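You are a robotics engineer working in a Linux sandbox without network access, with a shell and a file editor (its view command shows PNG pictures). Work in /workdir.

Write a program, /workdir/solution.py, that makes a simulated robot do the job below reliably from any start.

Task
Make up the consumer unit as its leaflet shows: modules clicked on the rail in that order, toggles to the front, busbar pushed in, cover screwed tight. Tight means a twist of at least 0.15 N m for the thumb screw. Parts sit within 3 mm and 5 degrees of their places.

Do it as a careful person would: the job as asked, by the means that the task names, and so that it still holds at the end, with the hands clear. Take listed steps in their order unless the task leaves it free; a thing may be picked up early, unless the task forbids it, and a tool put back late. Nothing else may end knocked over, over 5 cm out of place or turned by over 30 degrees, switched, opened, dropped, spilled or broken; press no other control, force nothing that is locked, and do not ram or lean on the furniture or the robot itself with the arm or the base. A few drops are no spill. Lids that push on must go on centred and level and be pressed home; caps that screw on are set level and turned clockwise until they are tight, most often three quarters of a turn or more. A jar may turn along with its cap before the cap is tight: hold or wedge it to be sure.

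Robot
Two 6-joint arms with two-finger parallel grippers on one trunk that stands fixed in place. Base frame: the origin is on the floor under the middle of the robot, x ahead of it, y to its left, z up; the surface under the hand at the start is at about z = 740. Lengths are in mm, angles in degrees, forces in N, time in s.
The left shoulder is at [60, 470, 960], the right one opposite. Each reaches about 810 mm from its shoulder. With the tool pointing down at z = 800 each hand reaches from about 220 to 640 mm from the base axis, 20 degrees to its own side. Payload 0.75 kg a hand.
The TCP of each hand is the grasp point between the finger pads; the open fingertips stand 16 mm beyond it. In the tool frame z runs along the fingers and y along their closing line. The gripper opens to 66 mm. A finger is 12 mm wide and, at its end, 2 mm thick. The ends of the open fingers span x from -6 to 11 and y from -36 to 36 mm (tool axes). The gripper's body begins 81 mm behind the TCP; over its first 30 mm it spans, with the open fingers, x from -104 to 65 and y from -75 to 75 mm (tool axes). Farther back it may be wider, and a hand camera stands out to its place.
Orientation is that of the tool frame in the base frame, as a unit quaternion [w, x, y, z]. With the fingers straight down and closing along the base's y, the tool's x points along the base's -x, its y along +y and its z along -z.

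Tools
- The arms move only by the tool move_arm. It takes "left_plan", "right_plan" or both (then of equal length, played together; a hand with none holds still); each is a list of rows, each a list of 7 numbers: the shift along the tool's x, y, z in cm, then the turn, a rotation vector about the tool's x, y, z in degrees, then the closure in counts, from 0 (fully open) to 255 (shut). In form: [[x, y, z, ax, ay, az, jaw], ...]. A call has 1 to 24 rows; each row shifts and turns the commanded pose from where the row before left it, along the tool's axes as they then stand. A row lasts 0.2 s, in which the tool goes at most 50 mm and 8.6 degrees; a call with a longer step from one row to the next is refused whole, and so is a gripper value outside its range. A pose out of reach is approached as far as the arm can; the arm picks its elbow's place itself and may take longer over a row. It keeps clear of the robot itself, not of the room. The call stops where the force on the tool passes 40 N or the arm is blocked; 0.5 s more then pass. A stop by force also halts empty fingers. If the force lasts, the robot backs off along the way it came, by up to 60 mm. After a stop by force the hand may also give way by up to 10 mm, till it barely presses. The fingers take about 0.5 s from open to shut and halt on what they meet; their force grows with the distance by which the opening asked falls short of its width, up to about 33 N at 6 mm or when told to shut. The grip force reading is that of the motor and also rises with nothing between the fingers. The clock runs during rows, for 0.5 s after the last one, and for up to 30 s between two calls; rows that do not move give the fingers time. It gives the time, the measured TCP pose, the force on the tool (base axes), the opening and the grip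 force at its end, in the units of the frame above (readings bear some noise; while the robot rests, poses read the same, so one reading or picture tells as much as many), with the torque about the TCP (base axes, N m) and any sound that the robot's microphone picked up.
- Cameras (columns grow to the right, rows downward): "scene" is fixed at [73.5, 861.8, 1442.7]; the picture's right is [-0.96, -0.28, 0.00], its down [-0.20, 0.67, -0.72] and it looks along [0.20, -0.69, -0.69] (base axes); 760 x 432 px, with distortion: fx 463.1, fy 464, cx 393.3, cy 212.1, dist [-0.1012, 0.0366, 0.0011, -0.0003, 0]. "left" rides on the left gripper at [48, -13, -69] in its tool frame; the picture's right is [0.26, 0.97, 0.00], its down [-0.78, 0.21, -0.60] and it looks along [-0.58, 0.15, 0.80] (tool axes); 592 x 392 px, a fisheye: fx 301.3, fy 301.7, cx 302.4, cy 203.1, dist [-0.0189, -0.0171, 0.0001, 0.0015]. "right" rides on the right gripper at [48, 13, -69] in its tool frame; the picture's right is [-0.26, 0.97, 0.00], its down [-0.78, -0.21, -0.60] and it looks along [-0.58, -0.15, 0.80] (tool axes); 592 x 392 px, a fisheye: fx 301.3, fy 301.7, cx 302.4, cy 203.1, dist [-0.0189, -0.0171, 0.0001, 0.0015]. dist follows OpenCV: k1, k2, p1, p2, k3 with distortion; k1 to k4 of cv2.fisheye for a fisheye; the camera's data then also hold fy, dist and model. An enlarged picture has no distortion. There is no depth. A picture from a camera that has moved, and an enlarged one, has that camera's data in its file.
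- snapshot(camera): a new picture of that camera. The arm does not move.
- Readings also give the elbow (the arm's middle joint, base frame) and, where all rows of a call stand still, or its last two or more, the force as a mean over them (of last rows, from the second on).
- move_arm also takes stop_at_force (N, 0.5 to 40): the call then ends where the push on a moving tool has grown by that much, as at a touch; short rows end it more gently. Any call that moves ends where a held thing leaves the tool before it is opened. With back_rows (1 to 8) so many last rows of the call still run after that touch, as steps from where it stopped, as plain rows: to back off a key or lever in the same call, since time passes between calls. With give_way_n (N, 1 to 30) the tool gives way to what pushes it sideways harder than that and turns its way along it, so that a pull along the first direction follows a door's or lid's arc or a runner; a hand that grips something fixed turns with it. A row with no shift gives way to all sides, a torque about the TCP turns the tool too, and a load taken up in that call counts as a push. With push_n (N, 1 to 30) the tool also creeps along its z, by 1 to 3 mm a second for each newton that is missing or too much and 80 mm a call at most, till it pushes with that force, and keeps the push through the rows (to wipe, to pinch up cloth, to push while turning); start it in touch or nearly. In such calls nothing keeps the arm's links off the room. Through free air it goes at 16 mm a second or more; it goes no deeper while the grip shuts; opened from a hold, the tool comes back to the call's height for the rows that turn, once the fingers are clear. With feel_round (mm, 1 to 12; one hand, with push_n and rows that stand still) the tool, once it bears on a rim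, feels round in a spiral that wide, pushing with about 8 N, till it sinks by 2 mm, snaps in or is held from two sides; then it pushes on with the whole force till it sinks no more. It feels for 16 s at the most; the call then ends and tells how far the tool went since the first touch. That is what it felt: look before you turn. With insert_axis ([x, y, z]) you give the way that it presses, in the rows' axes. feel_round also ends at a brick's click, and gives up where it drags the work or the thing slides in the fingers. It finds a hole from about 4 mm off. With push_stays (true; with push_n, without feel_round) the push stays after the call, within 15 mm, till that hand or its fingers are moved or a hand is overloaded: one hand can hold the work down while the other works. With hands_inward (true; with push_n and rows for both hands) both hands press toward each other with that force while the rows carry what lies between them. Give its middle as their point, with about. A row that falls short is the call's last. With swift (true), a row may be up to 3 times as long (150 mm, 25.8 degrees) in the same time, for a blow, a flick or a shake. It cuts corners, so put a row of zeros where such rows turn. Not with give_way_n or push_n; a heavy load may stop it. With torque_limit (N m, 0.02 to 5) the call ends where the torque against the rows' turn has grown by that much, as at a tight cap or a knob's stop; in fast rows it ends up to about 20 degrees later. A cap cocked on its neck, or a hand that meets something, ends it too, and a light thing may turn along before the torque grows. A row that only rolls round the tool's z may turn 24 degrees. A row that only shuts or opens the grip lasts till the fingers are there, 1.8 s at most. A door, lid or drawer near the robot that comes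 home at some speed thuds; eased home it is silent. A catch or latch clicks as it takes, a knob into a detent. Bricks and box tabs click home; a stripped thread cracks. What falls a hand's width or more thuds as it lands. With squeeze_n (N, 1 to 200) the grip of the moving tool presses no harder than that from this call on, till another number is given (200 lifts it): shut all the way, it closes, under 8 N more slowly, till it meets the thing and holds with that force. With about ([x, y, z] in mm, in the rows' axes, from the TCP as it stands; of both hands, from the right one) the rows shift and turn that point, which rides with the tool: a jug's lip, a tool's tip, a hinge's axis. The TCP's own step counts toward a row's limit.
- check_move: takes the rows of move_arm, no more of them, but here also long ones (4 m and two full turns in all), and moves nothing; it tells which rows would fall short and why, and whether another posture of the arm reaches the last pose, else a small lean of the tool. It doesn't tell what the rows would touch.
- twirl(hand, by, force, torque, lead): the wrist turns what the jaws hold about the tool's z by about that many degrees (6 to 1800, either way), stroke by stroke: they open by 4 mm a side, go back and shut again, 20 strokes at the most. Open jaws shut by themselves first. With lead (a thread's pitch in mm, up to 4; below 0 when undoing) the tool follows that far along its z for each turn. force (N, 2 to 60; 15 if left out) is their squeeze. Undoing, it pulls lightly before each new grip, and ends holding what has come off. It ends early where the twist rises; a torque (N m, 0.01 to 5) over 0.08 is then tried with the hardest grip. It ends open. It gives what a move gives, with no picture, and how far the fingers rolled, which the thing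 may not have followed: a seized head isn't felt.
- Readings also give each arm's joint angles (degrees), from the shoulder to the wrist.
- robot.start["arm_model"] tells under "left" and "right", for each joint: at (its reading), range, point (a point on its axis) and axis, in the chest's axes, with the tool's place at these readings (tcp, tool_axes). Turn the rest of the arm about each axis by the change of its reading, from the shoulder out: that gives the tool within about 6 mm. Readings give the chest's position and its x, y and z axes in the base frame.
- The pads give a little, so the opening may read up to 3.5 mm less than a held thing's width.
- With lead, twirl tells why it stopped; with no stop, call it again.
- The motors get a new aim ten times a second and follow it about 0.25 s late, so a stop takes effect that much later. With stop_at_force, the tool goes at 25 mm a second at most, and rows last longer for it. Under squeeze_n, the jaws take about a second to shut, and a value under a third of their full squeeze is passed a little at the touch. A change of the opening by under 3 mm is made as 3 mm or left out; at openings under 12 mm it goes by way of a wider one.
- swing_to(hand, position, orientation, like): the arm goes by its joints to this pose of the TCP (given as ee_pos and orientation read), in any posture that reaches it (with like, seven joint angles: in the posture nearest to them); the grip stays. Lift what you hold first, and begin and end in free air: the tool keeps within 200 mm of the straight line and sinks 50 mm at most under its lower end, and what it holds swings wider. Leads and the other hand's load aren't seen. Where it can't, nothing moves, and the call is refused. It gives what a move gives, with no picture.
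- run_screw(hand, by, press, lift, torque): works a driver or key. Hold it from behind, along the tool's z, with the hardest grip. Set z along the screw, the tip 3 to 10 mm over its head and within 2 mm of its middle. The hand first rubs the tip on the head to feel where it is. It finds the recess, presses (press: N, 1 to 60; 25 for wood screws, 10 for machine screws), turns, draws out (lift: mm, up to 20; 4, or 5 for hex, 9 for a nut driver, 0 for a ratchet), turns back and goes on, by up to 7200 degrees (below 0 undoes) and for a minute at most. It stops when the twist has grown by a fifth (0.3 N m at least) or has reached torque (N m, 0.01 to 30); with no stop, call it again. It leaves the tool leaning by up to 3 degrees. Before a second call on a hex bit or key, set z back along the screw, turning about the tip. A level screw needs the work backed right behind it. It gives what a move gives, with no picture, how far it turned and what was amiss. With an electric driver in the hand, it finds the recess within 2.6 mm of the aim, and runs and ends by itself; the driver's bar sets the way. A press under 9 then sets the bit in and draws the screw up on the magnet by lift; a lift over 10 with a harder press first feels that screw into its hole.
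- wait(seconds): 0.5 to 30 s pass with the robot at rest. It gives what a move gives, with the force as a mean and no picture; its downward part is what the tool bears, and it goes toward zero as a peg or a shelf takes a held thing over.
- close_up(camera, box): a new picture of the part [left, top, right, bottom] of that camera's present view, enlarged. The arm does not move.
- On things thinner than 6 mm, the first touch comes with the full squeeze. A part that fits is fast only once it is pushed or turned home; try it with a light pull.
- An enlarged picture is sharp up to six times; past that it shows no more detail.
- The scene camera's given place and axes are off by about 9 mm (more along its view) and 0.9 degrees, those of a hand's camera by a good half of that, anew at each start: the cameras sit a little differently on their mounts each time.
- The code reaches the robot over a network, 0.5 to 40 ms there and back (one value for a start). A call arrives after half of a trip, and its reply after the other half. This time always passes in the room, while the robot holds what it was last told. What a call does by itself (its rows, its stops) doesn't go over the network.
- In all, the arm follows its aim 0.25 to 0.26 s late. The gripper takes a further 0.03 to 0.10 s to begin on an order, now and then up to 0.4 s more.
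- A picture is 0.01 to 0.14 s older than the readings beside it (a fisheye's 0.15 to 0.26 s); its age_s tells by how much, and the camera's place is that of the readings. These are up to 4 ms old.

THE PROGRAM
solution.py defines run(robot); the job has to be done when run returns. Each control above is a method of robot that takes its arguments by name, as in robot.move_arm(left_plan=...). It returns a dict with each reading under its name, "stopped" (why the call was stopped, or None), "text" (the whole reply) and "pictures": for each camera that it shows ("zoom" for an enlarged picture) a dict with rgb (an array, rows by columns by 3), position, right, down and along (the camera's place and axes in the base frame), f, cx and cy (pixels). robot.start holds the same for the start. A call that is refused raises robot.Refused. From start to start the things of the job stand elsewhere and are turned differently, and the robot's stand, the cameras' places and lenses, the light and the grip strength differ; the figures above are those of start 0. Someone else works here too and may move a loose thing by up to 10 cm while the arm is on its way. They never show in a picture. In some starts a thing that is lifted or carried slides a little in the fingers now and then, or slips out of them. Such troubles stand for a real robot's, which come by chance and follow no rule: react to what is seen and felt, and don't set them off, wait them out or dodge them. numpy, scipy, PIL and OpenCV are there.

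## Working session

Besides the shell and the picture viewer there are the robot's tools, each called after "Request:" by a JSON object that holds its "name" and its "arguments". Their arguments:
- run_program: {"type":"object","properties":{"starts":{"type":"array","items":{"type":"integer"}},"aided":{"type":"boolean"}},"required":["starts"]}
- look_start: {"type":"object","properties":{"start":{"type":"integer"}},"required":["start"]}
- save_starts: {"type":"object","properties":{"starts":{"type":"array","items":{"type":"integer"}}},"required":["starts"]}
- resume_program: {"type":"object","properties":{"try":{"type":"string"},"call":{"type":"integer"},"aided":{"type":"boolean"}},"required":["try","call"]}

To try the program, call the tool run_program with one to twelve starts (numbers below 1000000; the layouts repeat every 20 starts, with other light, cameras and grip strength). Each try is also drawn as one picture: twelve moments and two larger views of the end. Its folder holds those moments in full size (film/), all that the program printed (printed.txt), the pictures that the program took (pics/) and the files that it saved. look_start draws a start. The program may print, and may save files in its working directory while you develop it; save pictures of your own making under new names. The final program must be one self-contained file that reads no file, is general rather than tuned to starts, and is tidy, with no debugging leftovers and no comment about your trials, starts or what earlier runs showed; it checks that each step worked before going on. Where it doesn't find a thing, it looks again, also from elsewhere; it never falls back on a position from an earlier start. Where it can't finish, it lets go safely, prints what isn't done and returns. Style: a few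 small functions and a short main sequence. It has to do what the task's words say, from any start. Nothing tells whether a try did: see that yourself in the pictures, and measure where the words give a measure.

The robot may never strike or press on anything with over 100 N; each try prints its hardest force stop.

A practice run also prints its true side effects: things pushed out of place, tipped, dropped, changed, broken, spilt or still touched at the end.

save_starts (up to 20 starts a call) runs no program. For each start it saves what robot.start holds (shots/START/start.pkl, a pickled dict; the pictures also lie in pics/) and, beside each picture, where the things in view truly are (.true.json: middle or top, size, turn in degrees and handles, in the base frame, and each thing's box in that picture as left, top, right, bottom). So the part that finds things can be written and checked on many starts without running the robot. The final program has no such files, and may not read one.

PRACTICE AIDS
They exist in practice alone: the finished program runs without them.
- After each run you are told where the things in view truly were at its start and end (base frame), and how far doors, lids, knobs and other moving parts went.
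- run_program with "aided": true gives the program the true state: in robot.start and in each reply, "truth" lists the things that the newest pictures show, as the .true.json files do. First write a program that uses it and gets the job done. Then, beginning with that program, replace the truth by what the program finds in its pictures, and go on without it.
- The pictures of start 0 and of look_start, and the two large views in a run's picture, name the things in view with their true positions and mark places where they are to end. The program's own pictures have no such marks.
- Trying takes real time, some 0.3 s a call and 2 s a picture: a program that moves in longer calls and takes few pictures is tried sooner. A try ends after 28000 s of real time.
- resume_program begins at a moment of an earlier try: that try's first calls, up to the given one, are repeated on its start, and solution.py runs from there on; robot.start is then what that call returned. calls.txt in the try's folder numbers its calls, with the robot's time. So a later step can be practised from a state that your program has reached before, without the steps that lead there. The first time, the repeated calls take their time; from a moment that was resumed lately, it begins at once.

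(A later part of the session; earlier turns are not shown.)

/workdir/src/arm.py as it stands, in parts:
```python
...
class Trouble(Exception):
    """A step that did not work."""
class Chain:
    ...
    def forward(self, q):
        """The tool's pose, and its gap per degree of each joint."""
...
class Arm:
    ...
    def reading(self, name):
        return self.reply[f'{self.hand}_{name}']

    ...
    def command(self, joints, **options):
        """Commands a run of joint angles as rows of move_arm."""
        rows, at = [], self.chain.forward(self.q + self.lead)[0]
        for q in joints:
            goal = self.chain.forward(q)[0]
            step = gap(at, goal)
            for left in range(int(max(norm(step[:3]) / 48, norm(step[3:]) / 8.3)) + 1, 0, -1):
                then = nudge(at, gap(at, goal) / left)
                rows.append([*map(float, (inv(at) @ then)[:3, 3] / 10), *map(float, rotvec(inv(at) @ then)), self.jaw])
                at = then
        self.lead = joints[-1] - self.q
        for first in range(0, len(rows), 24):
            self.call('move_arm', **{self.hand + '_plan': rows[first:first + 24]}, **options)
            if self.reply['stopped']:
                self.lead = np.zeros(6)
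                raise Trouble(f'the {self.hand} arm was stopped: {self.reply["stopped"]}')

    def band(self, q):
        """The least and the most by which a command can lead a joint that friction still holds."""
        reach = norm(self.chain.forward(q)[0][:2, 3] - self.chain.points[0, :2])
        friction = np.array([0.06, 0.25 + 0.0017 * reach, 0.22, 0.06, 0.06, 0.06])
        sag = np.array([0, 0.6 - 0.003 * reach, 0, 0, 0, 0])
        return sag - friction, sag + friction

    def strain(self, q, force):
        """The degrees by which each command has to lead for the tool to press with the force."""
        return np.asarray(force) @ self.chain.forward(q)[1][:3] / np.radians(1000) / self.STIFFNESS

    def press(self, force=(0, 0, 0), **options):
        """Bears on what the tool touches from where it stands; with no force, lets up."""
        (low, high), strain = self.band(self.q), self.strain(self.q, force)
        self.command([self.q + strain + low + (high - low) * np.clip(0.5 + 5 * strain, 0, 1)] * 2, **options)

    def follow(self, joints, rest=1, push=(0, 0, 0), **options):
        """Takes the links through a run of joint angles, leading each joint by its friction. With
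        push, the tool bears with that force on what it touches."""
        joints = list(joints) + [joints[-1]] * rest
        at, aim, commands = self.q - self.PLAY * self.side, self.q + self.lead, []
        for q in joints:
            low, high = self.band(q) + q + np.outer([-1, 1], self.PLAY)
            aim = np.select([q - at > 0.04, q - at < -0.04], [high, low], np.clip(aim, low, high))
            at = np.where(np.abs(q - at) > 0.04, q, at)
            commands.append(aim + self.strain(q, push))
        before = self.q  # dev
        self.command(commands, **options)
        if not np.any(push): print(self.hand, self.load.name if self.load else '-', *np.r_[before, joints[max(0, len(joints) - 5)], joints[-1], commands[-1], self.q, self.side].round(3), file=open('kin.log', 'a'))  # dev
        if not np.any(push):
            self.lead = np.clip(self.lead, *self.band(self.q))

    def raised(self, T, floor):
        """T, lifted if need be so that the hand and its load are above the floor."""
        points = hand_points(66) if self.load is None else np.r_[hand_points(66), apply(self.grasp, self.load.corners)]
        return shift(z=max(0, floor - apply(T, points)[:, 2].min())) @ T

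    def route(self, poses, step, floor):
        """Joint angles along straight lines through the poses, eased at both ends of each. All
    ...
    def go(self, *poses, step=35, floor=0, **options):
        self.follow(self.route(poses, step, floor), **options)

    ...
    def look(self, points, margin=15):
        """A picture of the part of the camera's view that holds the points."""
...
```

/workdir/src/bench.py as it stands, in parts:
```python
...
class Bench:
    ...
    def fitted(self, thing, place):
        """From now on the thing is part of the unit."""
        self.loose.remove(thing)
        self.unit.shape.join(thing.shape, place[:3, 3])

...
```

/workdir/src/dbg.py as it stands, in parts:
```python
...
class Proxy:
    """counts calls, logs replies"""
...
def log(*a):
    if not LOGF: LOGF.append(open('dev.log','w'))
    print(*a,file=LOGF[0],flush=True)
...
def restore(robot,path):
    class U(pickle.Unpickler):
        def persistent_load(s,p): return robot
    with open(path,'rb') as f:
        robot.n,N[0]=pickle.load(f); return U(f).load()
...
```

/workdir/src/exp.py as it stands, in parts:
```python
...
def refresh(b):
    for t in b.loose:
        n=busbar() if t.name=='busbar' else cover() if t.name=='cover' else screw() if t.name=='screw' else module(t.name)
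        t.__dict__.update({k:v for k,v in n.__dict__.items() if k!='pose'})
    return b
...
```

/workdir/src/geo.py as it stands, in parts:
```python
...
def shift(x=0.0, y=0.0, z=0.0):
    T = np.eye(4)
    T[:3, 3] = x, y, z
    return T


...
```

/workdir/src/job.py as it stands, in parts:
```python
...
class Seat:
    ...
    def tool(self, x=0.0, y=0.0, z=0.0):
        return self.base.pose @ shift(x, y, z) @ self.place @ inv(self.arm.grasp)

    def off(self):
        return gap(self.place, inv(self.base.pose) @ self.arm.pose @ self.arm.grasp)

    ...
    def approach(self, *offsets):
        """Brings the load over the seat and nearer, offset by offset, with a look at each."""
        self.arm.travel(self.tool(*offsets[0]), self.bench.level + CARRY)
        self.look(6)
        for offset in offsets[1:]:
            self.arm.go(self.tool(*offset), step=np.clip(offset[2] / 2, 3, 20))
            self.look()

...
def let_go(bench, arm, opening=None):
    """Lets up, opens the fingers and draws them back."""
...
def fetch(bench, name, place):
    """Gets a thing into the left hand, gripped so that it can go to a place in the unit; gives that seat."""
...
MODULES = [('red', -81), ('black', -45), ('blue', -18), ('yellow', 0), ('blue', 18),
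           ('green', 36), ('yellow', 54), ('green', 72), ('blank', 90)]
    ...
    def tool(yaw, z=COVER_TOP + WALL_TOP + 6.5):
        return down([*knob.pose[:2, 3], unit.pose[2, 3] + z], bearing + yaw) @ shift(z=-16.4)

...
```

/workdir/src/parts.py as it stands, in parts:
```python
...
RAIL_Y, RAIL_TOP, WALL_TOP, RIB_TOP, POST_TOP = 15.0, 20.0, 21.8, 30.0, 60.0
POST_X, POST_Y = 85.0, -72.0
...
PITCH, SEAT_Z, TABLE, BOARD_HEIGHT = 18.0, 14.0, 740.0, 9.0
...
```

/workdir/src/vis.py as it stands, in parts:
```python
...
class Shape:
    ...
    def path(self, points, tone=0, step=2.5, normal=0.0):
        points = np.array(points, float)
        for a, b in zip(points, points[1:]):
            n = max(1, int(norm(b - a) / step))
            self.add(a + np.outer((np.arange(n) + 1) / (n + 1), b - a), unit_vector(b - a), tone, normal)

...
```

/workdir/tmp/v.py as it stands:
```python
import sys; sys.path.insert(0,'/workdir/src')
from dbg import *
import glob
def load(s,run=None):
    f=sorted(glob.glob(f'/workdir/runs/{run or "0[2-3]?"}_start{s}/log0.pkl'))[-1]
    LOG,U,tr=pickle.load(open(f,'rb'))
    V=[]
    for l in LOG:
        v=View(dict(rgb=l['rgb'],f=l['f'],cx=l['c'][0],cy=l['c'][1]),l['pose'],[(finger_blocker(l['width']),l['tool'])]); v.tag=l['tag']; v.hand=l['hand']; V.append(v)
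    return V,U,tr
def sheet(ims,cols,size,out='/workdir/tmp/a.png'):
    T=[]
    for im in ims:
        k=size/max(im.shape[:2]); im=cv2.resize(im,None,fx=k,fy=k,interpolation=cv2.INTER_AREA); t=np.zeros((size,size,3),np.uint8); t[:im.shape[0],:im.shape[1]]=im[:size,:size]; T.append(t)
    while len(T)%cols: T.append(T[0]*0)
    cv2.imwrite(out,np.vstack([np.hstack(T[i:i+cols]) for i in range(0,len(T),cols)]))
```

```bash
cd /workdir/tmp; cat > k5.py <<'E'
from v import *
np.set_printoptions(precision=2,suppress=True,linewidth=200)
rows=pickle.load(open('kin.pkl','rb'))
for j in range(6):
    rev=[];same=[]
    for a,b in zip(rows,rows[1:]):
        if (a['s'],a['hand'])!=(b['s'],b['hand']) or abs(a['q']-b['before']).max()>.3 or abs(b['q']-a['q']).max()>20: continue
        d1=a['goal'][j]-a['pre'][j]; m1=a['q'][j]-a['before'][j]; m2=b['q'][j]-b['before'][j]; d2=b['goal'][j]-b['pre'][j]
        if abs(d1)<.3 or d1*m1<=0 or abs(m1)<.3 or abs(m2)<.15 or d2*m2<0: continue
        dl=(b['cmd']-b['q'])[j]-np.clip(a['cmd']-a['q'],a['lo'],a['hi'])[j]
        (rev if m2*d1<0 else same).append((abs(m2),dl*np.sign(m2),(b['hi']-b['lo'])[j],b['load']=='cover'))
    for nm,L in ('rev',rev),('same',same):
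        L=np.array(L); out=''
        for lo,hi in (.15,.5),(.5,1.2),(1.2,3),(3,30):
            m=(L[:,0]>lo)&(L[:,0]<=hi); out+=' | %4.1f n%3d %5.2f sd%.2f'%(hi,m.sum(),L[m,1].mean()/(2 if nm=='rev' else 1),L[m,1].std()) if m.sum()>1 else ' |'+' '*23
        print(j,nm.ljust(4),'model %.2f'%(L[:,2].mean()/2),out)
E
python3 k5.py
```

```text
0 rev  model 0.06  |  0.5 n  4  0.05 sd0.15 |  1.2 n  3  0.06 sd0.25 |                        | 30.0 n 19  0.07 sd0.15
0 same model 0.06  |  0.5 n 29 -0.09 sd0.13 |  1.2 n 22 -0.10 sd0.16 |  3.0 n  5 -0.05 sd0.18 | 30.0 n 28 -0.08 sd0.18
1 rev  model 1.02  |  0.5 n 13  1.01 sd0.54 |  1.2 n  7  1.05 sd0.47 |  3.0 n  6  0.53 sd1.13 | 30.0 n 52  0.96 sd0.48
1 same model 1.03  |  0.5 n  5 -0.50 sd0.87 |  1.2 n 24  0.10 sd0.19 |  3.0 n117 -0.03 sd0.25 | 30.0 n 56 -0.15 sd0.33
2 rev  model 0.22  |  0.5 n 10  0.23 sd0.26 |  1.2 n 12  0.16 sd0.39 |  3.0 n  9  0.12 sd0.54 | 30.0 n 26  0.45 sd0.49
2 same model 0.22  |  0.5 n 16 -0.03 sd0.42 |  1.2 n 38  0.04 sd0.33 |  3.0 n 70  0.02 sd0.34 | 30.0 n 57 -0.17 sd0.55
3 rev  model 0.06  |  0.5 n  9  0.12 sd0.25 |  1.2 n  7  0.02 sd0.17 |  3.0 n  8  0.21 sd0.29 | 30.0 n 10  0.19 sd0.25
3 same model 0.06  |  0.5 n 12 -0.14 sd0.25 |  1.2 n  5 -0.22 sd0.33 |  3.0 n  8  0.02 sd0.19 | 30.0 n 24  0.13 sd0.33
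4 rev  model 0.06  |  0.5 n  9  0.09 sd0.29 |  1.2 n  6  0.25 sd0.46 |  3.0 n  7  0.23 sd0.45 | 30.0 n 51  0.25 sd0.35
4 same model 0.06  |  0.5 n 18 -0.07 sd0.30 |  1.2 n 19 -0.27 sd0.34 |  3.0 n 52  0.15 sd0.42 | 30.0 n132  0.03 sd0.30
5 rev  model 0.06  |  0.5 n 13  0.08 sd0.17 |  1.2 n 10  0.06 sd0.38 |  3.0 n  9  0.15 sd0.31 | 30.0 n 25  0.11 sd0.48
5 same model 0.06  |  0.5 n 12 -0.17 sd0.28 |  1.2 n 12 -0.11 sd0.34 |  3.0 n  6 -0.14 sd0.48 | 30.0 n 30 -0.01 sd0.28
```

```bash
cd /workdir; grep -n CHECKPOINT runs/029_start0/dev.log | head -3; python3 - <<'E'
p=open('/workdir/src/arm.py').read()
p=p.replace('''    def raised(self, T, floor):''','''    def bear(self, force, *poses, step=1.5, rest=5, **options):
        """Creeps down till the tool bears with about that force, and slides through the poses meanwhile."""
        axis = [float(v) for v in -self.chain.forward(self.q)[0][2, :3]]
        self.follow(self.route(poses, step, 0) or [self.q - self.PLAY * self.side], rest, push_n=force, insert_axis=axis, **options)

    def raised(self, T, floor):''')
open('/workdir/src/arm.py','w').write(p)
E
cat > solution.py <<'E'
import sys; sys.path.insert(0,'/workdir/src')
from exp import *
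def run(robot):
    robot=Proxy(robot); b=refresh(restore(robot,'/workdir/runs/029_start0/ck_1.pkl'))
    for (name,x),y in zip(MODULES[:3],(3,-3,2.5)):
        seat=fetch(b,name,shift(x,RAIL_Y,SEAT_Z)); arm=seat.arm; thing=arm.load
        def st(tag): log(tag,'t',arm.reply['t'],seat.off(),'F',arm.reading('wrist_force'),'lead',arm.lead,arm.sounds,{k:v for k,v in arm.reply.items() if not k.startswith(('left','right','chest')) and k not in('t','text','pictures','truth') and v})
        seat.approach((5,0,88),(4,2,27)); arm.sounds=''
        arm.go(seat.tool(0.4,y,24),seat.tool(0.4,y,10),step=4); seat.look(); st('above')
        arm.bear(1); st('touch'); log(arm.reply['text'][-600:])
        arm.command([arm.q+arm.lead]*2); st('still')
        z=seat.off()[2]
        arm.go(seat.tool(0.4,y,z+10),step=4); st('up10')
        arm.go(seat.tool(0.4,y,9),step=4); st('above')
        arm.bear(2); st('touch'); z=seat.off()[2]
        arm.bear(2,seat.tool(0.4,-3.5,z),seat.tool(0.4,3.5,z),seat.tool(0.4,0,z),rest=2); st('swept')
        for f in 8,14,20:
            arm.bear(f,rest=6); st('push%d'%f)
            if 'snap' in arm.sounds: break
        b.fitted(thing,seat.place); let_go(b,arm)
E
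```

```text
30:CHECKPOINT 1 call 50
58:CHECKPOINT 2 call 89
85:CHECKPOINT 3 call 127
```

Request:
{"name": "resume_program", "arguments": {"try": "029_start0", "call": 50, "aided": true}}

```text
start 0: the program ran to its end; ended at 312 s after 125 calls; force stops 0; side effects: none; picture: runs/031_start0/film.png
truly, at the start (base frame, mm): consumer unit middle [303.0, 163.0, 779.0], turned -91.0 degrees; comb busbar middle [453.0, 191.0, 756.0], turned -91.0 degrees; unit cover middle [317.0, 448.0, 778.0], turned -91.0 degrees; red main switch middle [406.0, -28.0, 785.0], turned -91.0 degrees; black trip switch middle [270.0, -77.0, 785.0], turned -91.0 degrees; blue breaker middle [404.0, -138.0, 785.0], turned -91.0 degrees; yellow breaker middle [403.0, -233.0, 785.0], turned -91.0 degrees; blue breaker middle [269.0, -187.0, 785.0], turned -91.0 degrees; green breaker middle [405.0, -88.0, 785.0], turned -91.0 degrees; yellow breaker middle [271.0, -17.0, 785.0], turned -91.0 degrees; green breaker middle [269.0, -137.0, 785.0], turned -91.0 degrees; blank module middle [404.0, -188.0, 781.0], turned -91.0 degrees; thumb screw middle [447.0, 86.0, 765.0], turned -91.0 degrees; thumb screw middle [471.0, 34.0, 760.0], turned -124.0 degrees; consumer unit kit board middle [333.0, 163.0, 751.0], turned -91.0 degrees; consumer unit leaflet middle [649.0, 110.0, 873.0], turned -89.0 degrees
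truly, at the end (base frame, mm): consumer unit middle [303.0, 163.0, 779.0], turned -91.0 degrees; comb busbar middle [454.0, 191.0, 756.0], turned -91.0 degrees; unit cover middle [317.0, 448.0, 778.0], turned -91.0 degrees; red main switch middle [319.0, 243.0, 799.0], turned -90.0 degrees; black trip switch middle [319.0, 208.0, 799.0], turned -90.0 degrees; blue breaker middle [318.0, 175.0, 799.0], turned -91.0 degrees; yellow breaker middle [403.0, -233.0, 785.0], turned -91.0 degrees; blue breaker middle [269.0, -187.0, 785.0], turned -91.0 degrees; green breaker middle [405.0, -88.0, 785.0], turned -91.0 degrees; yellow breaker middle [271.0, -17.0, 785.0], turned -91.0 degrees; green breaker middle [269.0, -137.0, 785.0], turned -91.0 degrees; blank module middle [404.0, -188.0, 781.0], turned -91.0 degrees; thumb screw middle [447.0, 86.0, 765.0], turned -91.0 degrees; thumb screw middle [470.0, 35.0, 760.0], turned 147.0 degrees; consumer unit kit board middle [333.0, 162.0, 751.0], turned -91.0 degrees; consumer unit leaflet middle [649.0, 110.0, 873.0], turned -89.0 degrees
```

```bash
cd /workdir/runs/031_start0; grep -v 'held\|refind\|settled\|grip vs' dev.log | cut -c1-330
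```

```text
TAKE red right [404.61 -29.9  747.09  -0.    -0.   -91.1 ] tool z [ 0. -0. -1.] (44.8, 62, 0, True) t 75.3
 put down [180.   7.   0.  -0.  -0. -90.] 12.012050532759822
 lower [0. 0.] [ 2.53 -1.14  2.19  0.04 -0.42 -0.11] [0.0, 0.1, 4.0]
TAKE red left [335.08 -21.74 748.33  -0.61   0.12 178.71] tool z [-0.   -0.01 -1.  ] (44.8, 62, 0, True) t 42.2
 off [ 4.72 -0.44 88.16 -0.18 -0.23  0.  ]
 off [ 5.18  2.57 29.05  0.27 -0.61  0.51]
 off [ 0.7   4.55  8.66 -0.05  0.07 -0.07]
above t 126.4 [ 0.7   4.55  8.66 -0.05  0.07 -0.07] F [2.1, -4.2, 5.0] lead [-0.06 -0.16  0.22  0.06 -0.06 -0.06]  {}
touch t 128.7 [ 0.14  4.94  6.4  -0.04  0.26 -0.04] F [2.1, -2.1, 3.8] lead [-0.06 -0.53  0.22  0.06  0.06 -0.06]  {}
2.8
left_joint angles: [40.8, 13.2, 0.0, 119.8, -1.0, 47.0, 134.0]
left_elbow: [156.0, 386.9, 1238.1]
right_ee_pos: [276.6, -377.6, 1051.7]
right_orientation: [0.003, -0.02, 1.0, 0.018]
right_wrist_force: [3.4, 1.5, -0.3]
right_mean force: [3.36, 1.7, 0.09]
right_ft_torque: [0.02, -0.07, 0.02]
right_grip_width: 62.4
right_grip_force: 0.1
right_joint angles: [21.6, -24.1, 0.0, 115.3, 1.8, 87.7, 19.1]
right_elbow: [-3.1, -495.1, 1258.1]
left joints allow a turn about the tool's z of: [310.0, -40.0]
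chest position: [0.0, -0.0, 959.9]
chest axes: [[1.0, 0.0, 0.0], [0.0, 1.0, 0.0], [0.0, 0.0, 1.0]]
still t 129.6 [ 0.37  5.22  6.4   0.02  0.21 -0.04] F [1.2, -1.7, 4.0] lead [-0.06 -0.53  0.14  0.06  0.14 -0.06]  {}
up10 t 131.3 [-1.19  0.78  7.74 -0.78  0.41 -0.04] F [6.9, -7.2, -12.1] lead [ 0.06 -1.26 -0.01 -0.06  0.06  0.06]  {}
above t 132.2 [-1.29  2.34  8.96 -0.1   0.15 -0.03] F [11.6, -8.5, -6.5] lead [ 0.06 -1.16  0.04  0.01 -0.06  0.06]  {}
touch t 134.0 [-0.15  3.42  8.99  0.34 -0.22 -0.05] F [8.4, -6.5, -2.6] lead [ 0.03 -1.   -0.21 -0.02  0.06  0.05]  {}
swept t 138.7 [-0.34  0.28  2.8   0.19  0.06  0.3 ] F [9.1, -6.4, -2.7] lead [ 0.05 -1.25 -0.22  0.06  0.06 -0.06]  {}
push8 t 140.7 [ 0.95  1.08  0.03  0.86 -0.39  0.31] F [0.3, 0.4, 4.5] lead [-0.06 -1.26 -0.22  0.06  0.06 -0.06] snap {'heard': 'snap'}
TAKE black right [268.9  -77.32 747.09  -0.    -0.   -91.21] tool z [ 0. -0. -1.] (44.8, 62, 0, True) t 102.7
 put down [180.   7.   0.  -0.  -0. -90.] 12.020563870103095
 lower [0. 0.] [ 1.05 -0.69  4.2  -0.28 -0.18  0.01] [-1.7, -4.4, 1.1]
 lower [0. 0.] [ 0.83 -0.54  1.91 -0.25 -0.13  0.01] [0.6, -0.2, 11.5]
TAKE black left [336.7  -19.03 749.    -0.06   0.17 178.97] tool z [-0. -0. -1.] (44.8, 62, 0, True) t 152.0
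 off [ 6.19 -1.1  89.08  0.39 -0.13 -0.49]
 off [ 1.46  1.24 27.91 -0.63  0.08  0.44]
 off [ 1.14 -1.33 16.42  0.18 -0.09 -0.18]
above t 204.0 [ 1.14 -1.33 16.42  0.18 -0.09 -0.18] F [1.0, 0.1, 15.7] lead [ 0.04  0.37  0.22  0.06 -0.06 -0.06]  {}
touch t 206.3 [-0.18 -2.26 15.48 -0.05  0.23  0.13] F [-1.0, 0.5, 3.7] lead [ 0.03  0.23  0.22  0.06 -0.06 -0.06]  {}
left_joint angles: [45.8, 15.3, 0.0, 114.8, -0.2, 49.6, 138.9]
left_elbow: [155.0, 372.1, 1233.9]
right_ee_pos: [279.4, -378.9, 1050.8]
right_orientation: [0.001, -0.024, 1.0, 0.018]
right_wrist_force: [2.0, 1.4, -0.4]
right_mean force: [2.47, 1.78, -0.53]
right_ft_torque: [0.06, -0.14, -0.05]
right_grip_width: 62.4
right_grip_force: 0.1
right_joint angles: [21.0, -23.6, 0.0, 115.2, 1.8, 87.6, 18.1]
right_elbow: [-1.0, -493.0, 1259.1]
left joints allow a turn about the tool's z of: [310.0, -30.0]
chest position: [0.0, -0.0, 959.9]
chest axes: [[1.0, 0.0, 0.0], [0.0, 1.0, 0.0], [0.0, 0.0, 1.0]]
still t 207.2 [-0.13 -2.31 15.48 -0.05  0.23  0.13] F [-0.3, 1.6, 3.5] lead [ 0.02  0.24  0.2   0.06 -0.05 -0.07]  {}
up10 t 208.9 [-1.1  -5.17 22.83 -0.48  0.42 -0.17] F [0.3, -1.5, -11.7] lead [-0.06 -1.37 -0.22  0.02 -0.06  0.06]  {}
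above t 211.1 [ 2.08 -2.44 15.84  0.14 -0.28 -0.44] F [1.4, -1.6, 11.9] lead [-0.06  0.37  0.22 -0.06 -0.06  0.06]  {}
touch t 212.8 [ 2.26 -2.83 15.49 -0.06 -0.41 -0.34] F [0.4, -0.7, 3.7] lead [ 0.06  0.32  0.22 -0.06 -0.06  0.06]  {}
swept t 216.7 [ 0.72  2.19 11.65  0.48 -0.38  0.04] F [8.3, -8.2, -3.0] lead [ 0.06 -1.39 -0.19  0.01  0.06  0.06]  {}
push8 t 218.6 [ 5.13  6.87  5.17  1.74 -1.58  0.1 ] F [-0.1, 1.3, 21.6] lead [-0.04 -1.41 -0.22 -0.06  0.06  0.02]  {}
push14 t 220.6 [ 5.14  6.82  5.1   1.74 -1.58  0.1 ] F [0.6, 0.8, 19.3] lead [-0.05 -1.41 -0.2  -0.06  0.05  0.06]  {}
push20 t 222.5 [ 5.56  7.15  5.12  1.82 -1.66  0.05] F [-1.1, 2.2, 20.4] lead [-0.06 -1.4  -0.21 -0.06  0.06  0.06]  {}
TAKE blue right [ 402.62 -139.64  747.09   -0.     -0.    -91.19] tool z [ 0. -0. -1.] (44.8, 62, 0, True) t 180.2
 put down [ 240. -123.    0.   -0.   -0.  -90.] 10.577326925582692
 lower [0. 0.] [ 0.66  1.52  3.2   0.31 -0.15  0.07] [2.2, 2.3, 5.1]
 lower [0. 0.] [ 0.4   1.55  1.08  0.35 -0.01  0.1 ] [0.9, 1.2, 13.7]
TAKE blue left [207.34 -76.58 748.13  -0.02  -0.35 179.06] tool z [ 0.01 -0.   -1.  ] (44.8, 62, 0, True) t 233.9
 off [ 7.73 -3.15 91.95  0.04 -1.08 -0.04]
 off [ 2.98  3.13 32.34  0.4  -0.27  0.08]
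 off [ 0.32  2.31  8.23  0.22 -0.03  0.11]
above t 289.8 [ 0.32  2.31  8.23  0.22 -0.03  0.11] F [2.8, -2.4, 4.8] lead [-0.06  0.14  0.16  0.06  0.06 -0.06]  {}
touch t 292.6 [ 0.43  2.89  6.2   0.25 -0.02  0.12] F [2.3, -3.2, 4.9] lead [-0.03 -0.15  0.17  0.06  0.06 -0.06]  {}
left_joint angles: [47.9, 20.3, 0.0, 108.9, 0.2, 51.6, 140.7]
left_elbow: [167.1, 351.0, 1221.1]
right_ee_pos: [280.3, -375.1, 1053.2]
right_orientation: [0.006, -0.026, 0.999, 0.024]
right_wrist_force: [3.2, 1.3, -0.3]
right_mean force: [2.95, 1.51, -0.48]
right_ft_torque: [0.0, -0.06, -0.01]
right_grip_width: 62.1
right_grip_force: 0.1
right_joint angles: [21.4, -23.7, 0.0, 114.8, 2.3, 87.3, 18.3]
right_elbow: [-0.9, -493.9, 1259.0]
left joints allow a turn about the tool's z of: [310.0, -30.0]
chest position: [0.0, -0.0, 959.9]
chest axes: [[1.0, 0.0, 0.0], [0.0, 1.0, 0.0], [0.0, 0.0, 1.0]]
still t 293.5 [ 0.39  2.95  5.94  0.26 -0.03  0.13] F [1.1, -3.4, 4.6] lead [-0.02 -0.18  0.14  0.06  0.12 -0.05]  {}
up10 t 295.2 [-2.36 -0.37  7.65 -0.75  0.4   0.07] F [-2.1, 1.1, -10.7] lead [ 0.06 -1.47 -0.22 -0.06  0.06  0.06]  {}
above t 296.1 [-1.24  3.25  9.84 -0.16  0.37  0.08] F [2.2, -2.4, -6.7] lead [ 0.06 -1.49  0.08  0.06 -0.06  0.01]  {}
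touch t 297.9 [ 1.75  6.13 10.38  0.4  -0.21  0.09] F [1.1, -2.1, -3.1] lead [ 0.06 -1.49  0.22 -0.    0.06  0.06]  {}
swept t 303.0 [ 3.63  1.95  0.03  0.27 -0.54  0.17] F [4.3, -5.9, 8.0] lead [ 0.06 -1.49  0.01 -0.06  0.06  0.06]  {}
push8 t 304.9 [ 5.5   2.19 -1.44  0.68 -1.05  0.1 ] F [2.4, -3.5, 11.7] lead [-0.06 -1.3  -0.22 -0.06  0.06  0.06]  {}
push14 t 306.9 [ 7.9   2.72 -1.72  1.02 -1.52  0.04] F [-1.7, -0.5, 17.6] lead [-0.06 -1.27 -0.22 -0.06  0.06  0.06]  {}
push20 t 308.8 [ 8.96  2.84 -1.71  1.12 -1.76  0.04] F [-2.0, -0.1, 21.8] lead [-0.06 -1.23 -0.22 -0.06  0.06  0.06]  {}
```

```bash
cd /workdir; python3 - <<'E'
p=open('/workdir/src/arm.py').read()
a=p.index('    def bear('); b=p.index('    def raised(')
p=p[:a]+'''    def bear(self, *poses, rest=5, force=1, **options):
        """Creeps down till the tool bears lightly on something, sliding through the poses meanwhile."""
        axis = [float(v) for v in -self.chain.forward(self.q)[0][2, :3]]
        self.follow(self.route(poses, 1.5, 0) or [self.q - self.PLAY * self.side], rest, push_n=force, insert_axis=axis, **options)
        self.lead = self.bearing_lead((0, 0, -force))

'''+p[b:]
a=p.index('    def strain('); b=p.index('    def follow(')
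p=p[:a]+'''    def strain(self, q, force):
        """The degrees by which each command has to lead for the tool to press with the force."""
        return np.asarray(force) @ self.chain.forward(q)[1][:3] / np.radians(1000) / self.STIFFNESS

    def bearing_lead(self, force):
        (low, high), strain = self.band(self.q), self.strain(self.q, force)
        return strain + low + (high - low) * np.clip(0.5 + 5 * strain, 0, 1)

    def press(self, force=(0, 0, 0)):
        """Bears on what the tool touches from where it stands; with no force, lets up."""
        self.command([self.q + self.bearing_lead(force)] * 2)

'''+p[b:]
open('/workdir/src/arm.py','w').write(p)
E
cat > solution.py <<'E'
import sys; sys.path.insert(0,'/workdir/src')
from exp import *
def run(robot):
    robot=Proxy(robot); b=refresh(restore(robot,'/workdir/runs/029_start0/ck_1.pkl'))
    seat=fetch(b,'screw',shift(85,POST_Y,POST_TOP-3)); arm=seat.arm
    def st(tag): log(tag,'t',arm.reply['t'],seat.off(),'F',arm.reading('wrist_force'),arm.sounds,{k:v for k,v in arm.reply.items() if not k.startswith(('left','right','chest')) and k not in('t','text','pictures','truth') and v})
    seat.approach((0,0,43),(0,0,16))
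    for x,y in (2.5,0),(0,2.5),(-2,-2),(0,0),(2,-2):
        arm.go(seat.tool(x,y,14),seat.tool(x,y,7),step=4); st('above'); seat.look()
        arm.bear(); st('touch')
        arm.bear(rest=2,force=3,feel_round=4); st('felt'); log(arm.reply['text'][:300].replace('\n',' | '))
        seat.look()
        arm.bear(rest=2,force=3,feel_round=4); st('felt again'); log(arm.reply['text'][:300].replace('\n',' | '))
        arm.go(seat.tool(*seat.off()[:2],16),step=4); st('up'); seat.look()
E
```

```text
(no output)
```

Request:
{"name": "resume_program", "arguments": {"try": "029_start0", "call": 50, "aided": true}}

```text
start 0: the program crashed; ended at 115 s after 21 calls; force stops 0; side effects: ways screw0 is still touched; picture: runs/032_start0/film.png
truly, at the start (base frame, mm): consumer unit middle [303.0, 163.0, 779.0], turned -91.0 degrees; comb busbar middle [453.0, 191.0, 756.0], turned -91.0 degrees; unit cover middle [317.0, 448.0, 778.0], turned -91.0 degrees; red main switch middle [406.0, -28.0, 785.0], turned -91.0 degrees; black trip switch middle [270.0, -77.0, 785.0], turned -91.0 degrees; blue breaker middle [404.0, -138.0, 785.0], turned -91.0 degrees; yellow breaker middle [403.0, -233.0, 785.0], turned -91.0 degrees; blue breaker middle [269.0, -187.0, 785.0], turned -91.0 degrees; green breaker middle [405.0, -88.0, 785.0], turned -91.0 degrees; yellow breaker middle [271.0, -17.0, 785.0], turned -91.0 degrees; green breaker middle [269.0, -137.0, 785.0], turned -91.0 degrees; blank module middle [404.0, -188.0, 781.0], turned -91.0 degrees; thumb screw middle [447.0, 86.0, 765.0], turned -91.0 degrees; thumb screw middle [471.0, 34.0, 760.0], turned -124.0 degrees; consumer unit kit board middle [333.0, 163.0, 751.0], turned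 -91.0 degrees; consumer unit leaflet middle [649.0, 110.0, 873.0], turned -89.0 degrees
truly, at the end (base frame, mm): consumer unit middle [303.0, 163.0, 779.0], turned -91.0 degrees; comb busbar middle [453.0, 191.0, 756.0], turned -91.0 degrees; unit cover middle [317.0, 448.0, 778.0], turned -91.0 degrees; red main switch middle [406.0, -28.0, 785.0], turned -91.0 degrees; black trip switch middle [270.0, -77.0, 785.0], turned -91.0 degrees; blue breaker middle [404.0, -138.0, 785.0], turned -91.0 degrees; yellow breaker middle [403.0, -233.0, 785.0], turned -91.0 degrees; blue breaker middle [269.0, -187.0, 785.0], turned -91.0 degrees; green breaker middle [405.0, -88.0, 785.0], turned -91.0 degrees; yellow breaker middle [271.0, -17.0, 785.0], turned -91.0 degrees; green breaker middle [269.0, -137.0, 785.0], turned -91.0 degrees; blank module middle [404.0, -188.0, 781.0], turned -91.0 degrees; thumb screw middle [230.0, 79.0, 820.0], turned -112.0 degrees; thumb screw middle [472.0, 34.0, 761.0], turned -34.0 degrees; consumer unit kit board middle [333.0, 163.0, 751.0], turned -91.0 degrees; consumer unit leaflet middle [649.0, 110.0, 873.0], turned -89.0 degrees
Traceback (most recent call last):
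  File "solution.py", line 11, in run
    arm.bear(rest=2,force=3,feel_round=4); st('felt'); log(arm.reply['text'][:300].replace('\n',' | '))
    ~~~~~~~~^^^^^^^^^^^^^^^^^^^^^^^^^^^^^
  File "/workdir/src/arm.py", line 171, in bear
    self.follow(self.route(poses, 1.5, 0) or [self.q - self.PLAY * self.side], rest, push_n=force, insert_axis=axis, **options)
    ~~~~~~~~~~~^^^^^^^^^^^^^^^^^^^^^^^^^^^^^^^^^^^^^^^^^^^^^^^^^^^^^^^^^^^^^^^^^^^^^^^^^^^^^^^^^^^^^^^^^^^^^^^^^^^^^^^^^^^^^^^^
  File "/workdir/src/arm.py", line 163, in follow
    self.command(commands, **options)
    ~~~~~~~~~~~~^^^^^^^^^^^^^^^^^^^^^
  File "/workdir/src/arm.py", line 131, in command
    raise Trouble(f'the {self.hand} arm was stopped: {self.reply["stopped"]}')
arm.Trouble: the left arm was stopped: stopped in row 3 (left hand): it sank and bears again, or is held from two sides; the commanded pose is now the measured one
```

```bash
cd /workdir/runs/032_start0; grep -v 'refind\|settled\|grip vs' dev.log | cut -c1-260
```

```text
TAKE screw left [446.88  85.32 749.09   0.     0.   -48.89] tool z [-0.  0. -1.] (22.6, 36, 0.0, True) t 42.2
  held screw 0.88 [ 0.37  0.01 -0.79 -0.05 -0.    0.39] w 21.6 2
  held screw 0.90 [-0.1   0.07  0.37  0.01  0.08  0.17] w 21.6 3
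 off [-3.74  1.41 39.71  0.47  0.08 -0.1 ]
  held screw 0.89 [ 0.04 -0.08 -0.3   0.04 -0.18  0.1 ] w 21.6 5
 off [-0.6  -0.28 18.57 -0.02 -0.11 -0.08]
above t 99.9 [ 0.57  0.05  4.75 -0.04  0.34 -0.06] F [1.4, -2.1, 5.5]  {}
  held screw 0.89 [ 0.12 -0.12 -0.26  0.1  -0.01  0.24] w 21.6 7
 off [ 2.91  0.2   6.09 -0.1   0.3   0.1 ]
touch t 101.8 [ 3.02  0.51  6.   -0.1   0.25  0.08] F [3.4, -6.6, 9.2]  {}
```

```bash
cd /workdir; grep 'refind unit' runs/032_start0/dev.log; python3 - <<'E'
p=open('/workdir/src/arm.py').read()
p=p.replace('''                self.lead = np.zeros(6)
                raise Trouble(f'the {self.hand} arm was stopped''','''                self.lead = np.zeros(6)
                if 'feel_round' in options:
                    return
                raise Trouble(f'the {self.hand} arm was stopped''')
p=p.replace('''        self.lead = self.bearing_lead((0, 0, -force))
''','''        self.lead = np.zeros(6) if self.reply['stopped'] else self.bearing_lead((0, 0, -force))
''')
open('/workdir/src/arm.py','w').write(p)
E
sed -i "s/; log(arm.reply\['text'\].*$//" solution.py
```

```text
  refind unit 0.90 [-0.27 -2.64  0.72 -0.02  0.07  0.2 ] 4
  refind unit 0.91 [ 0.55 -0.62  0.83 -0.09 -0.17 -0.05] 6
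  refind unit 0.89 [-0.35  1.45 -1.15 -0.01  0.08 -0.36] 8
```

Request:
{"name": "resume_program", "arguments": {"try": "029_start0", "call": 50, "aided": true}}

```text
start 0: the program crashed; ended at 313 s after 69 calls; force stops 1, the hardest at 40 N; side effects: ways screw0 is still touched; picture: runs/033_start0/film.png
truly, at the start (base frame, mm): consumer unit middle [303.0, 163.0, 779.0], turned -91.0 degrees; comb busbar middle [453.0, 191.0, 756.0], turned -91.0 degrees; unit cover middle [317.0, 448.0, 778.0], turned -91.0 degrees; red main switch middle [406.0, -28.0, 785.0], turned -91.0 degrees; black trip switch middle [270.0, -77.0, 785.0], turned -91.0 degrees; blue breaker middle [404.0, -138.0, 785.0], turned -91.0 degrees; yellow breaker middle [403.0, -233.0, 785.0], turned -91.0 degrees; blue breaker middle [269.0, -187.0, 785.0], turned -91.0 degrees; green breaker middle [405.0, -88.0, 785.0], turned -91.0 degrees; yellow breaker middle [271.0, -17.0, 785.0], turned -91.0 degrees; green breaker middle [269.0, -137.0, 785.0], turned -91.0 degrees; blank module middle [404.0, -188.0, 781.0], turned -91.0 degrees; thumb screw middle [447.0, 86.0, 765.0], turned -91.0 degrees; thumb screw middle [471.0, 34.0, 760.0], turned -124.0 degrees; consumer unit kit board middle [333.0, 163.0, 751.0], turned -91.0 degrees; consumer unit leaflet middle [649.0, 110.0, 873.0], turned -89.0 degrees
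truly, at the end (base frame, mm): consumer unit middle [309.0, 167.0, 779.0], turned -90.0 degrees; comb busbar middle [454.0, 191.0, 756.0], turned -91.0 degrees; unit cover middle [317.0, 448.0, 778.0], turned -91.0 degrees; red main switch middle [406.0, -28.0, 785.0], turned -91.0 degrees; black trip switch middle [270.0, -77.0, 785.0], turned -91.0 degrees; blue breaker middle [405.0, -138.0, 785.0], turned -91.0 degrees; yellow breaker middle [403.0, -233.0, 785.0], turned -91.0 degrees; blue breaker middle [269.0, -187.0, 785.0], turned -91.0 degrees; green breaker middle [405.0, -88.0, 785.0], turned -91.0 degrees; yellow breaker middle [271.0, -17.0, 785.0], turned -91.0 degrees; green breaker middle [270.0, -137.0, 785.0], turned -91.0 degrees; blank module middle [404.0, -188.0, 781.0], turned -91.0 degrees; thumb screw middle [237.0, 82.0, 820.0], turned -127.0 degrees; thumb screw middle [472.0, 34.0, 761.0], turned -34.0 degrees; consumer unit kit board middle [333.0, 162.0, 751.0], turned -91.0 degrees; consumer unit leaflet middle [649.0, 110.0, 873.0], turned -89.0 degrees
Traceback (most recent call last):
  File "solution.py", line 14, in run
    arm.go(seat.tool(*seat.off()[:2],16),step=4); st('up'); seat.look()
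    ~~~~~~^^^^^^^^^^^^^^^^^^^^^^^^^^^^^^^^^^^^^^
  File "/workdir/src/arm.py", line 207, in go
    self.follow(self.route(poses, step, floor), **options)
    ~~~~~~~~~~~^^^^^^^^^^^^^^^^^^^^^^^^^^^^^^^^^^^^^^^^^^^
  File "/workdir/src/arm.py", line 165, in follow
    self.command(commands, **options)
    ~~~~~~~~~~~~^^^^^^^^^^^^^^^^^^^^^
  File "/workdir/src/arm.py", line 133, in command
    raise Trouble(f'the {self.hand} arm was stopped: {self.reply["stopped"]}')
arm.Trouble: the left arm was stopped: stopped in row 8 (left hand): the force on the tool passed its limit at 40 N (the readings are from after the stop); the commanded pose is now the measured one
```

```bash
cd /workdir/runs/033_start0; grep -v 'settled\|grip vs' dev.log | cut -c1-260
```

```text
TAKE screw left [446.88  85.32 749.09   0.     0.   -48.89] tool z [-0.  0. -1.] (22.6, 36, 0.0, True) t 42.2
  refind screw 0.87 [-0.66 -0.98  1.05 -0.1   0.24  1.85] 1
  held screw 0.85 [-0.56  0.49 -0.41  0.14 -0.08  0.65] w 21.6 2
  held screw 0.91 [-0.09  0.03  0.26  0.02  0.02  0.42] w 21.6 3
  refind unit 0.91 [-0.53 -3.09  0.27 -0.03  0.13  0.05] 4
 off [-2.35 -0.65 42.49  0.47  0.04 -0.49]
  held screw 0.92 [ 0.01 -0.12 -0.3   0.1  -0.25  0.41] w 21.6 5
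  refind unit 0.91 [ 0.42 -0.68  1.1  -0.12 -0.2   0.  ] 6
 off [ 1.29 -0.22 17.95 -0.04 -0.42 -0.55]
above t 99.9 [-0.9  -0.6   4.91 -0.41  0.72  0.02] F [0.5, -1.2, 4.0]  {}
  held screw 0.91 [ 0.13 -0.11 -0.27  0.13  0.03  0.3 ] w 21.6 7
  refind unit 0.89 [-0.25  1.75 -1.24 -0.08  0.03 -0.38] 8
 off [ 1.46 -0.18  6.12 -0.41  0.77  0.11]
touch t 101.8 [ 1.06  0.36  3.18 -0.48  0.92  0.17] F [0.1, -0.5, 7.5]  {}
felt t 118.5 [ 1.54  1.07  1.97 -0.64 -0.16 -0.01] F [-10.2, 15.1, 11.8]  {'the left tool went since the first touch': [0.1, 0.5, -0.5]}
  held screw 0.90 [ 1.    0.28 -0.41 -0.5   0.24  0.95] w 21.6 9
  refind unit 0.90 [ 0.33 -1.25 -0.13  0.2  -0.09  0.31] 10
 off [-0.63 -0.25  2.74 -0.27 -0.02 -1.32]
felt again t 135.4 [-2.19 -0.26  2.62 -0.29  0.36 -1.72] F [-7.6, 11.9, 6.7]  {'the left tool went since the first touch': [-0.1, 0.5, -1.0]}
up t 137.3 [-4.45 -0.94  4.43 -0.58  1.28 -0.12] F [3.0, -7.8, -17.4]  {}
  held screw 0.88 [-0.98 -0.3  -1.19  0.54 -2.24 -0.67] w 21.1 11
  refind unit 0.87 [-0.42  1.6   1.57 -0.48 -0.11 -0.41] 12
 off [-0.15 -0.33  3.53 -0.48 -0.57  0.99]
above t 140.3 [-1.42  1.91  8.3  -0.26  0.32 -0.15] F [-2.5, 3.3, -6.4]  {}
  held screw 0.88 [-0.49 -0.31  0.35  1.09 -1.08 -0.32] w 21.6 13
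  refind unit 0.85 [ 0.66 -0.04  1.72 -0.59  0.39  0.27] 14
 off [-0.42  0.1   4.66 -0.57 -0.39  0.01]
touch t 142.7 [ 0.45  1.12  4.54 -0.37 -0.63 -0.07] F [-2.2, 4.2, -5.4]  {}
felt t 161.2 [ 4.29  3.17 -1.53  0.3  -1.72  0.23] F [1.6, -2.6, 11.4]  {'the left tool went since the first touch': [0.0, 0.1, -0.6]}
  held screw 0.90 [ 0.81  0.02 -0.46 -0.19  2.42  0.49] w 21.3 15
  refind unit 0.88 [ 2.11 -2.73 -2.7   0.19 -0.11  0.4 ] 16
 off [ 0.72 -0.35  2.09 -0.37  0.41 -0.72]
felt again t 178.7 [ 0.63  0.06  0.48  0.13 -0.91 -0.93] F [-8.7, 16.7, 8.5]  {'the left tool went since the first touch': [0.0, 0.2, -0.4]}
up t 180.6 [-2.37  1.67  7.49  0.1   0.86 -0.16] F [-3.2, 8.2, -16.7]  {}
  held screw 0.88 [-0.32 -0.29 -0.24  0.96 -1.22 -0.23] w 21.6 17
  refind unit 0.87 [ 0.27  1.31  3.01 -0.52  0.07  0.5 ] 18
 off [-0.26 -0.12  3.88 -0.41 -0.12 -0.43]
above t 184.0 [-2.6  -0.51  4.71 -0.26  0.54  0.02] F [1.9, -2.4, -5.7]  {}
  held screw 0.90 [-0.45  0.06  0.2   0.05 -0.98 -0.21] w 21.6 19
  refind unit 0.88 [-0.65  0.35  0.29 -0.38 -0.07  0.05] 20
 off [-0.72 -0.11  3.49 -0.08 -0.17  0.18]
touch t 185.9 [-0.46  0.08  3.47 -0.04 -0.23  0.16] F [-0.9, 0.2, -5.8]  {}
felt t 204.0 [ 3.27  1.76 -3.13 -0.03 -0.22  0.31] F [-1.6, 1.7, 2.2]  {'the left tool went since the first touch': [1.4, -2.0, -1.0]}
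  held screw 0.91 [ 0.94 -0.04  0.1  -0.23  2.01  0.27] w 21.6 21
  refind unit 0.83 [ 1.11 -1.48 -4.38  0.68  0.1   0.15] 22
 off [ 0.88 -0.32  1.93 -0.28  0.97 -0.11]
felt again t 221.5 [ 1.69  0.37  1.74 -0.16  0.36 -0.11] F [2.4, -9.5, 4.8]  {'the left tool went since the first touch': [0.2, -0.1, 0.0]}
up t 223.4 [ 1.05  0.51  6.04 -0.04  0.25 -0.23] F [5.4, -15.3, -24.2]  {}
  held screw 0.90 [-0.06 -0.07  0.08  0.25 -0.35  0.08] w 21.6 23
  refind unit 0.89 [-0.11 -1.24  2.64 -0.32 -0.09  0.21] 24
 off [ 0.12 -0.25  3.04 -0.23  0.09 -0.48]
above t 225.9 [-2.67 -0.71  4.16 -0.29  0.73  0.05] F [5.8, -14.3, -13.0]  {}
  held screw 0.90 [-0.3  -0.02  0.06  0.08 -0.81 -0.11] w 21.6 25
  refind unit 0.89 [-0.28  0.69  0.74 -0.28 -0.11 -0.43] 26
 off [-0.19 -0.31  2.95 -0.12  0.13  0.52]
touch t 227.8 [-0.33  0.05  2.03  0.04 -0.03  0.48] F [6.1, -12.7, -12.4]  {}
felt t 247.0 [ 4.07  2.61 -1.13  0.35 -1.35  0.8 ] F [3.6, -10.5, 3.5]  {'the left tool went since the first touch': [0.2, -0.1, 0.0]}
  held screw 0.93 [ 0.92  0.08  0.51 -0.21  2.76  0.53] w 21.6 27
  refind unit 0.85 [ 1.92 -1.82 -2.87  0.45 -0.04  0.27] 28
 off [ 1.16 -0.14  1.82 -0.22  0.91  0.02]
felt again t 264.4 [-1.15 -2.19  0.94 -0.01 -0.57 -1.21] F [-11.5, 17.6, 1.8]  {'the left tool went since the first touch': [-2.5, 2.4, 0.1]}
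up t 266.3 [-2.45  0.66  7.36  0.    0.59 -0.11] F [-1.0, -0.5, -21.6]  {}
  held screw 0.92 [-0.35 -0.12  0.04  0.4  -1.   -0.09] w 21.6 29
  refind unit 0.87 [-0.91  1.36  3.77 -0.18 -0.02  0.87] 30
 off [-1.01 -0.28  3.46 -0.17 -0.37 -0.93]
above t 269.4 [-1.    4.37  9.49  0.66  0.48  0.05] F [0.4, 3.6, -6.8]  {}
  held screw 0.83 [-0.63 -0.3   0.38  1.   -1.86  0.08] w 21.9 31
  refind unit 0.80 [ 2.57 -1.39  4.06 -0.93 -0.21  1.21] 32
 off [-1.99 -0.21  4.16  0.04 -0.76 -1.27]
touch t 272.1 [-0.93  0.16  2.58  0.11 -0.97 -1.25] F [1.8, 1.9, -4.4]  {}
felt t 290.6 [ 3.89 -0.36 -6.83 -0.38 -2.48 -1.75] F [-6.2, 11.3, -7.3]  {'the left tool went since the first touch': [-0.2, 0.2, 0.1]}
  held screw 0.92 [ 1.68  0.15  0.07 -0.92  4.22  0.44] w 21.6 33
  refind unit 0.57 [-1.5  -2.32 -6.18  1.02  0.43  0.04] 34
 off [-0.41  0.15  0.43 -0.16  0.78 -2.01]
felt again t 310.8 [-6.42  7.86 -0.15  0.46  1.91 -1.39] F [16.1, -17.0, -0.8]  {'the left tool went since the first touch': [6.6, 4.9, -0.1]}
```

```bash
cd /workdir/tmp; grep -B3 -A2 " 87[01]\.[0-9] " ../runs/029_start2/calls.log | cut -c1-150 | head; cat > k6.py <<'E'
from v import *
np.set_printoptions(precision=2,suppress=True,linewidth=200)
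rows=pickle.load(open('kin.pkl','rb'))
for j in range(6):
    X=[];Y=[]
    for a,b in zip(rows,rows[1:]):
        if (a['s'],a['hand'])!=(b['s'],b['hand']) or abs(a['q']-b['before']).max()>.3 or abs(b['q']-a['q']).max()>20: continue
        d1=a['goal'][j]-a['pre'][j]; m1=a['q'][j]-a['before'][j]; m2=b['q'][j]-b['before'][j]; d2=b['goal'][j]-b['pre'][j]
        if abs(d1)<.2 or d1*m1<=0 or abs(m1)<.2 or abs(m2)<.2 or d2*m2<=0: continue
        l1=(a['cmd']-a['q'])[j]; c1=np.clip(l1,a['lo'][j],a['hi'][j]); e1=(a['hi'] if d1>0 else a['lo'])[j]
        y=(b['cmd']-b['q'])[j]-(b['hi'] if d2>0 else b['lo'])[j]
        s1,s2=np.sign(d1),np.sign(d2)
        X.append([c1-e1,l1-c1,s1*min(abs(m1)/4,1),s1,s2*min(abs(m2)/4,1),s2,s2*min(abs(d2)/4,1),s1*min(abs(d1)/4,1),(b['q']-a['q'])[1]/10,(b['q']-a['q'])[2]/10]); Y.append(y)
    X=np.array(X);Y=np.array(Y); w=np.ones(len(Y))
    for _ in range(5): c=np.linalg.lstsq(X*w[:,None],Y*w,rcond=None)[0]; r=Y-X@c; w=1/np.sqrt(1+(r/.4)**2)
    print(j,len(Y),c,'mad %.2f -> %.2f'%(1.48*np.median(abs(Y)),1.48*np.median(abs(r))))
E
python3 k6.py
```

```text
442 867.1 move_arm {'left_plan': 12} [481.5, 197.9, 789.7] F [2.6, -1.5, 4.3] M [0.08, 0.34, 0.04] w 41.8 0.1 
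443 868.8 move_arm {'left_plan': 6} [479.8, 200.4, 764.5] F [5.6, -4.3, 14.1] M [0.22, 0.71, -0.01] w 42.3 1.3 
444 869.7 move_arm {'left_plan': 2} [479.5, 200.3, 764.7] F [12.6, -7.5, -0.6] M [0.33, 0.32, -0.11] w 42.1 0.6 
445 870.7 move_arm {'left_plan': 2} [480.1, 198.3, 764.7] F [12.3, -8.0, -5.3] M [0.19, 0.23, -0.01] w 41.8 0.1 
446 871.6 move_arm {'left_plan': 1} [479.7, 198.2, 765.1] F [3.3, -1.8, -0.9] M [-0.11, -0.34, -0.03] w 22.2 32.2 
447 872.5 move_arm {'left_plan': 2} [479.1, 198.2, 764.8] F [13.7, -9.1, 0.6] M [0.32, 0.28, 0.0] w 22.2 31.2 
448 874.3 move_arm {'left_plan': 1} [479.2, 198.2, 764.8] F [1.2, -2.0, -0.2] M [0.01, 0.08, -0.01] w 42.2 0.1 
0 103 [ 0.67 -0.23 -0.01 -0.06 -0.34  0.03  0.3   0.01 -0.07 -0.07] mad 0.17 -> 0.14
1 246 [ 0.32 -0.07 -0.11 -0.17 -0.48  0.19  0.25  0.19  0.11  0.1 ] mad 0.30 -> 0.21
2 209 [ 0.56 -0.24  0.2   0.   -0.4  -0.06  0.82 -0.27  0.46 -0.  ] mad 0.39 -> 0.32
3 78 [-0.02  0.12  0.09 -0.19  0.34 -0.06 -0.06 -0.08 -0.03 -0.07] mad 0.36 -> 0.26
4 241 [ 0.9  -0.25 -0.11 -0.08 -0.7   0.5   0.52  0.14 -0.06  0.17] mad 0.40 -> 0.31
5 120 [ 0.46 -0.14  0.12 -0.17 -0.2   0.03  0.3  -0.02 -0.05 -0.01] mad 0.30 -> 0.27
```

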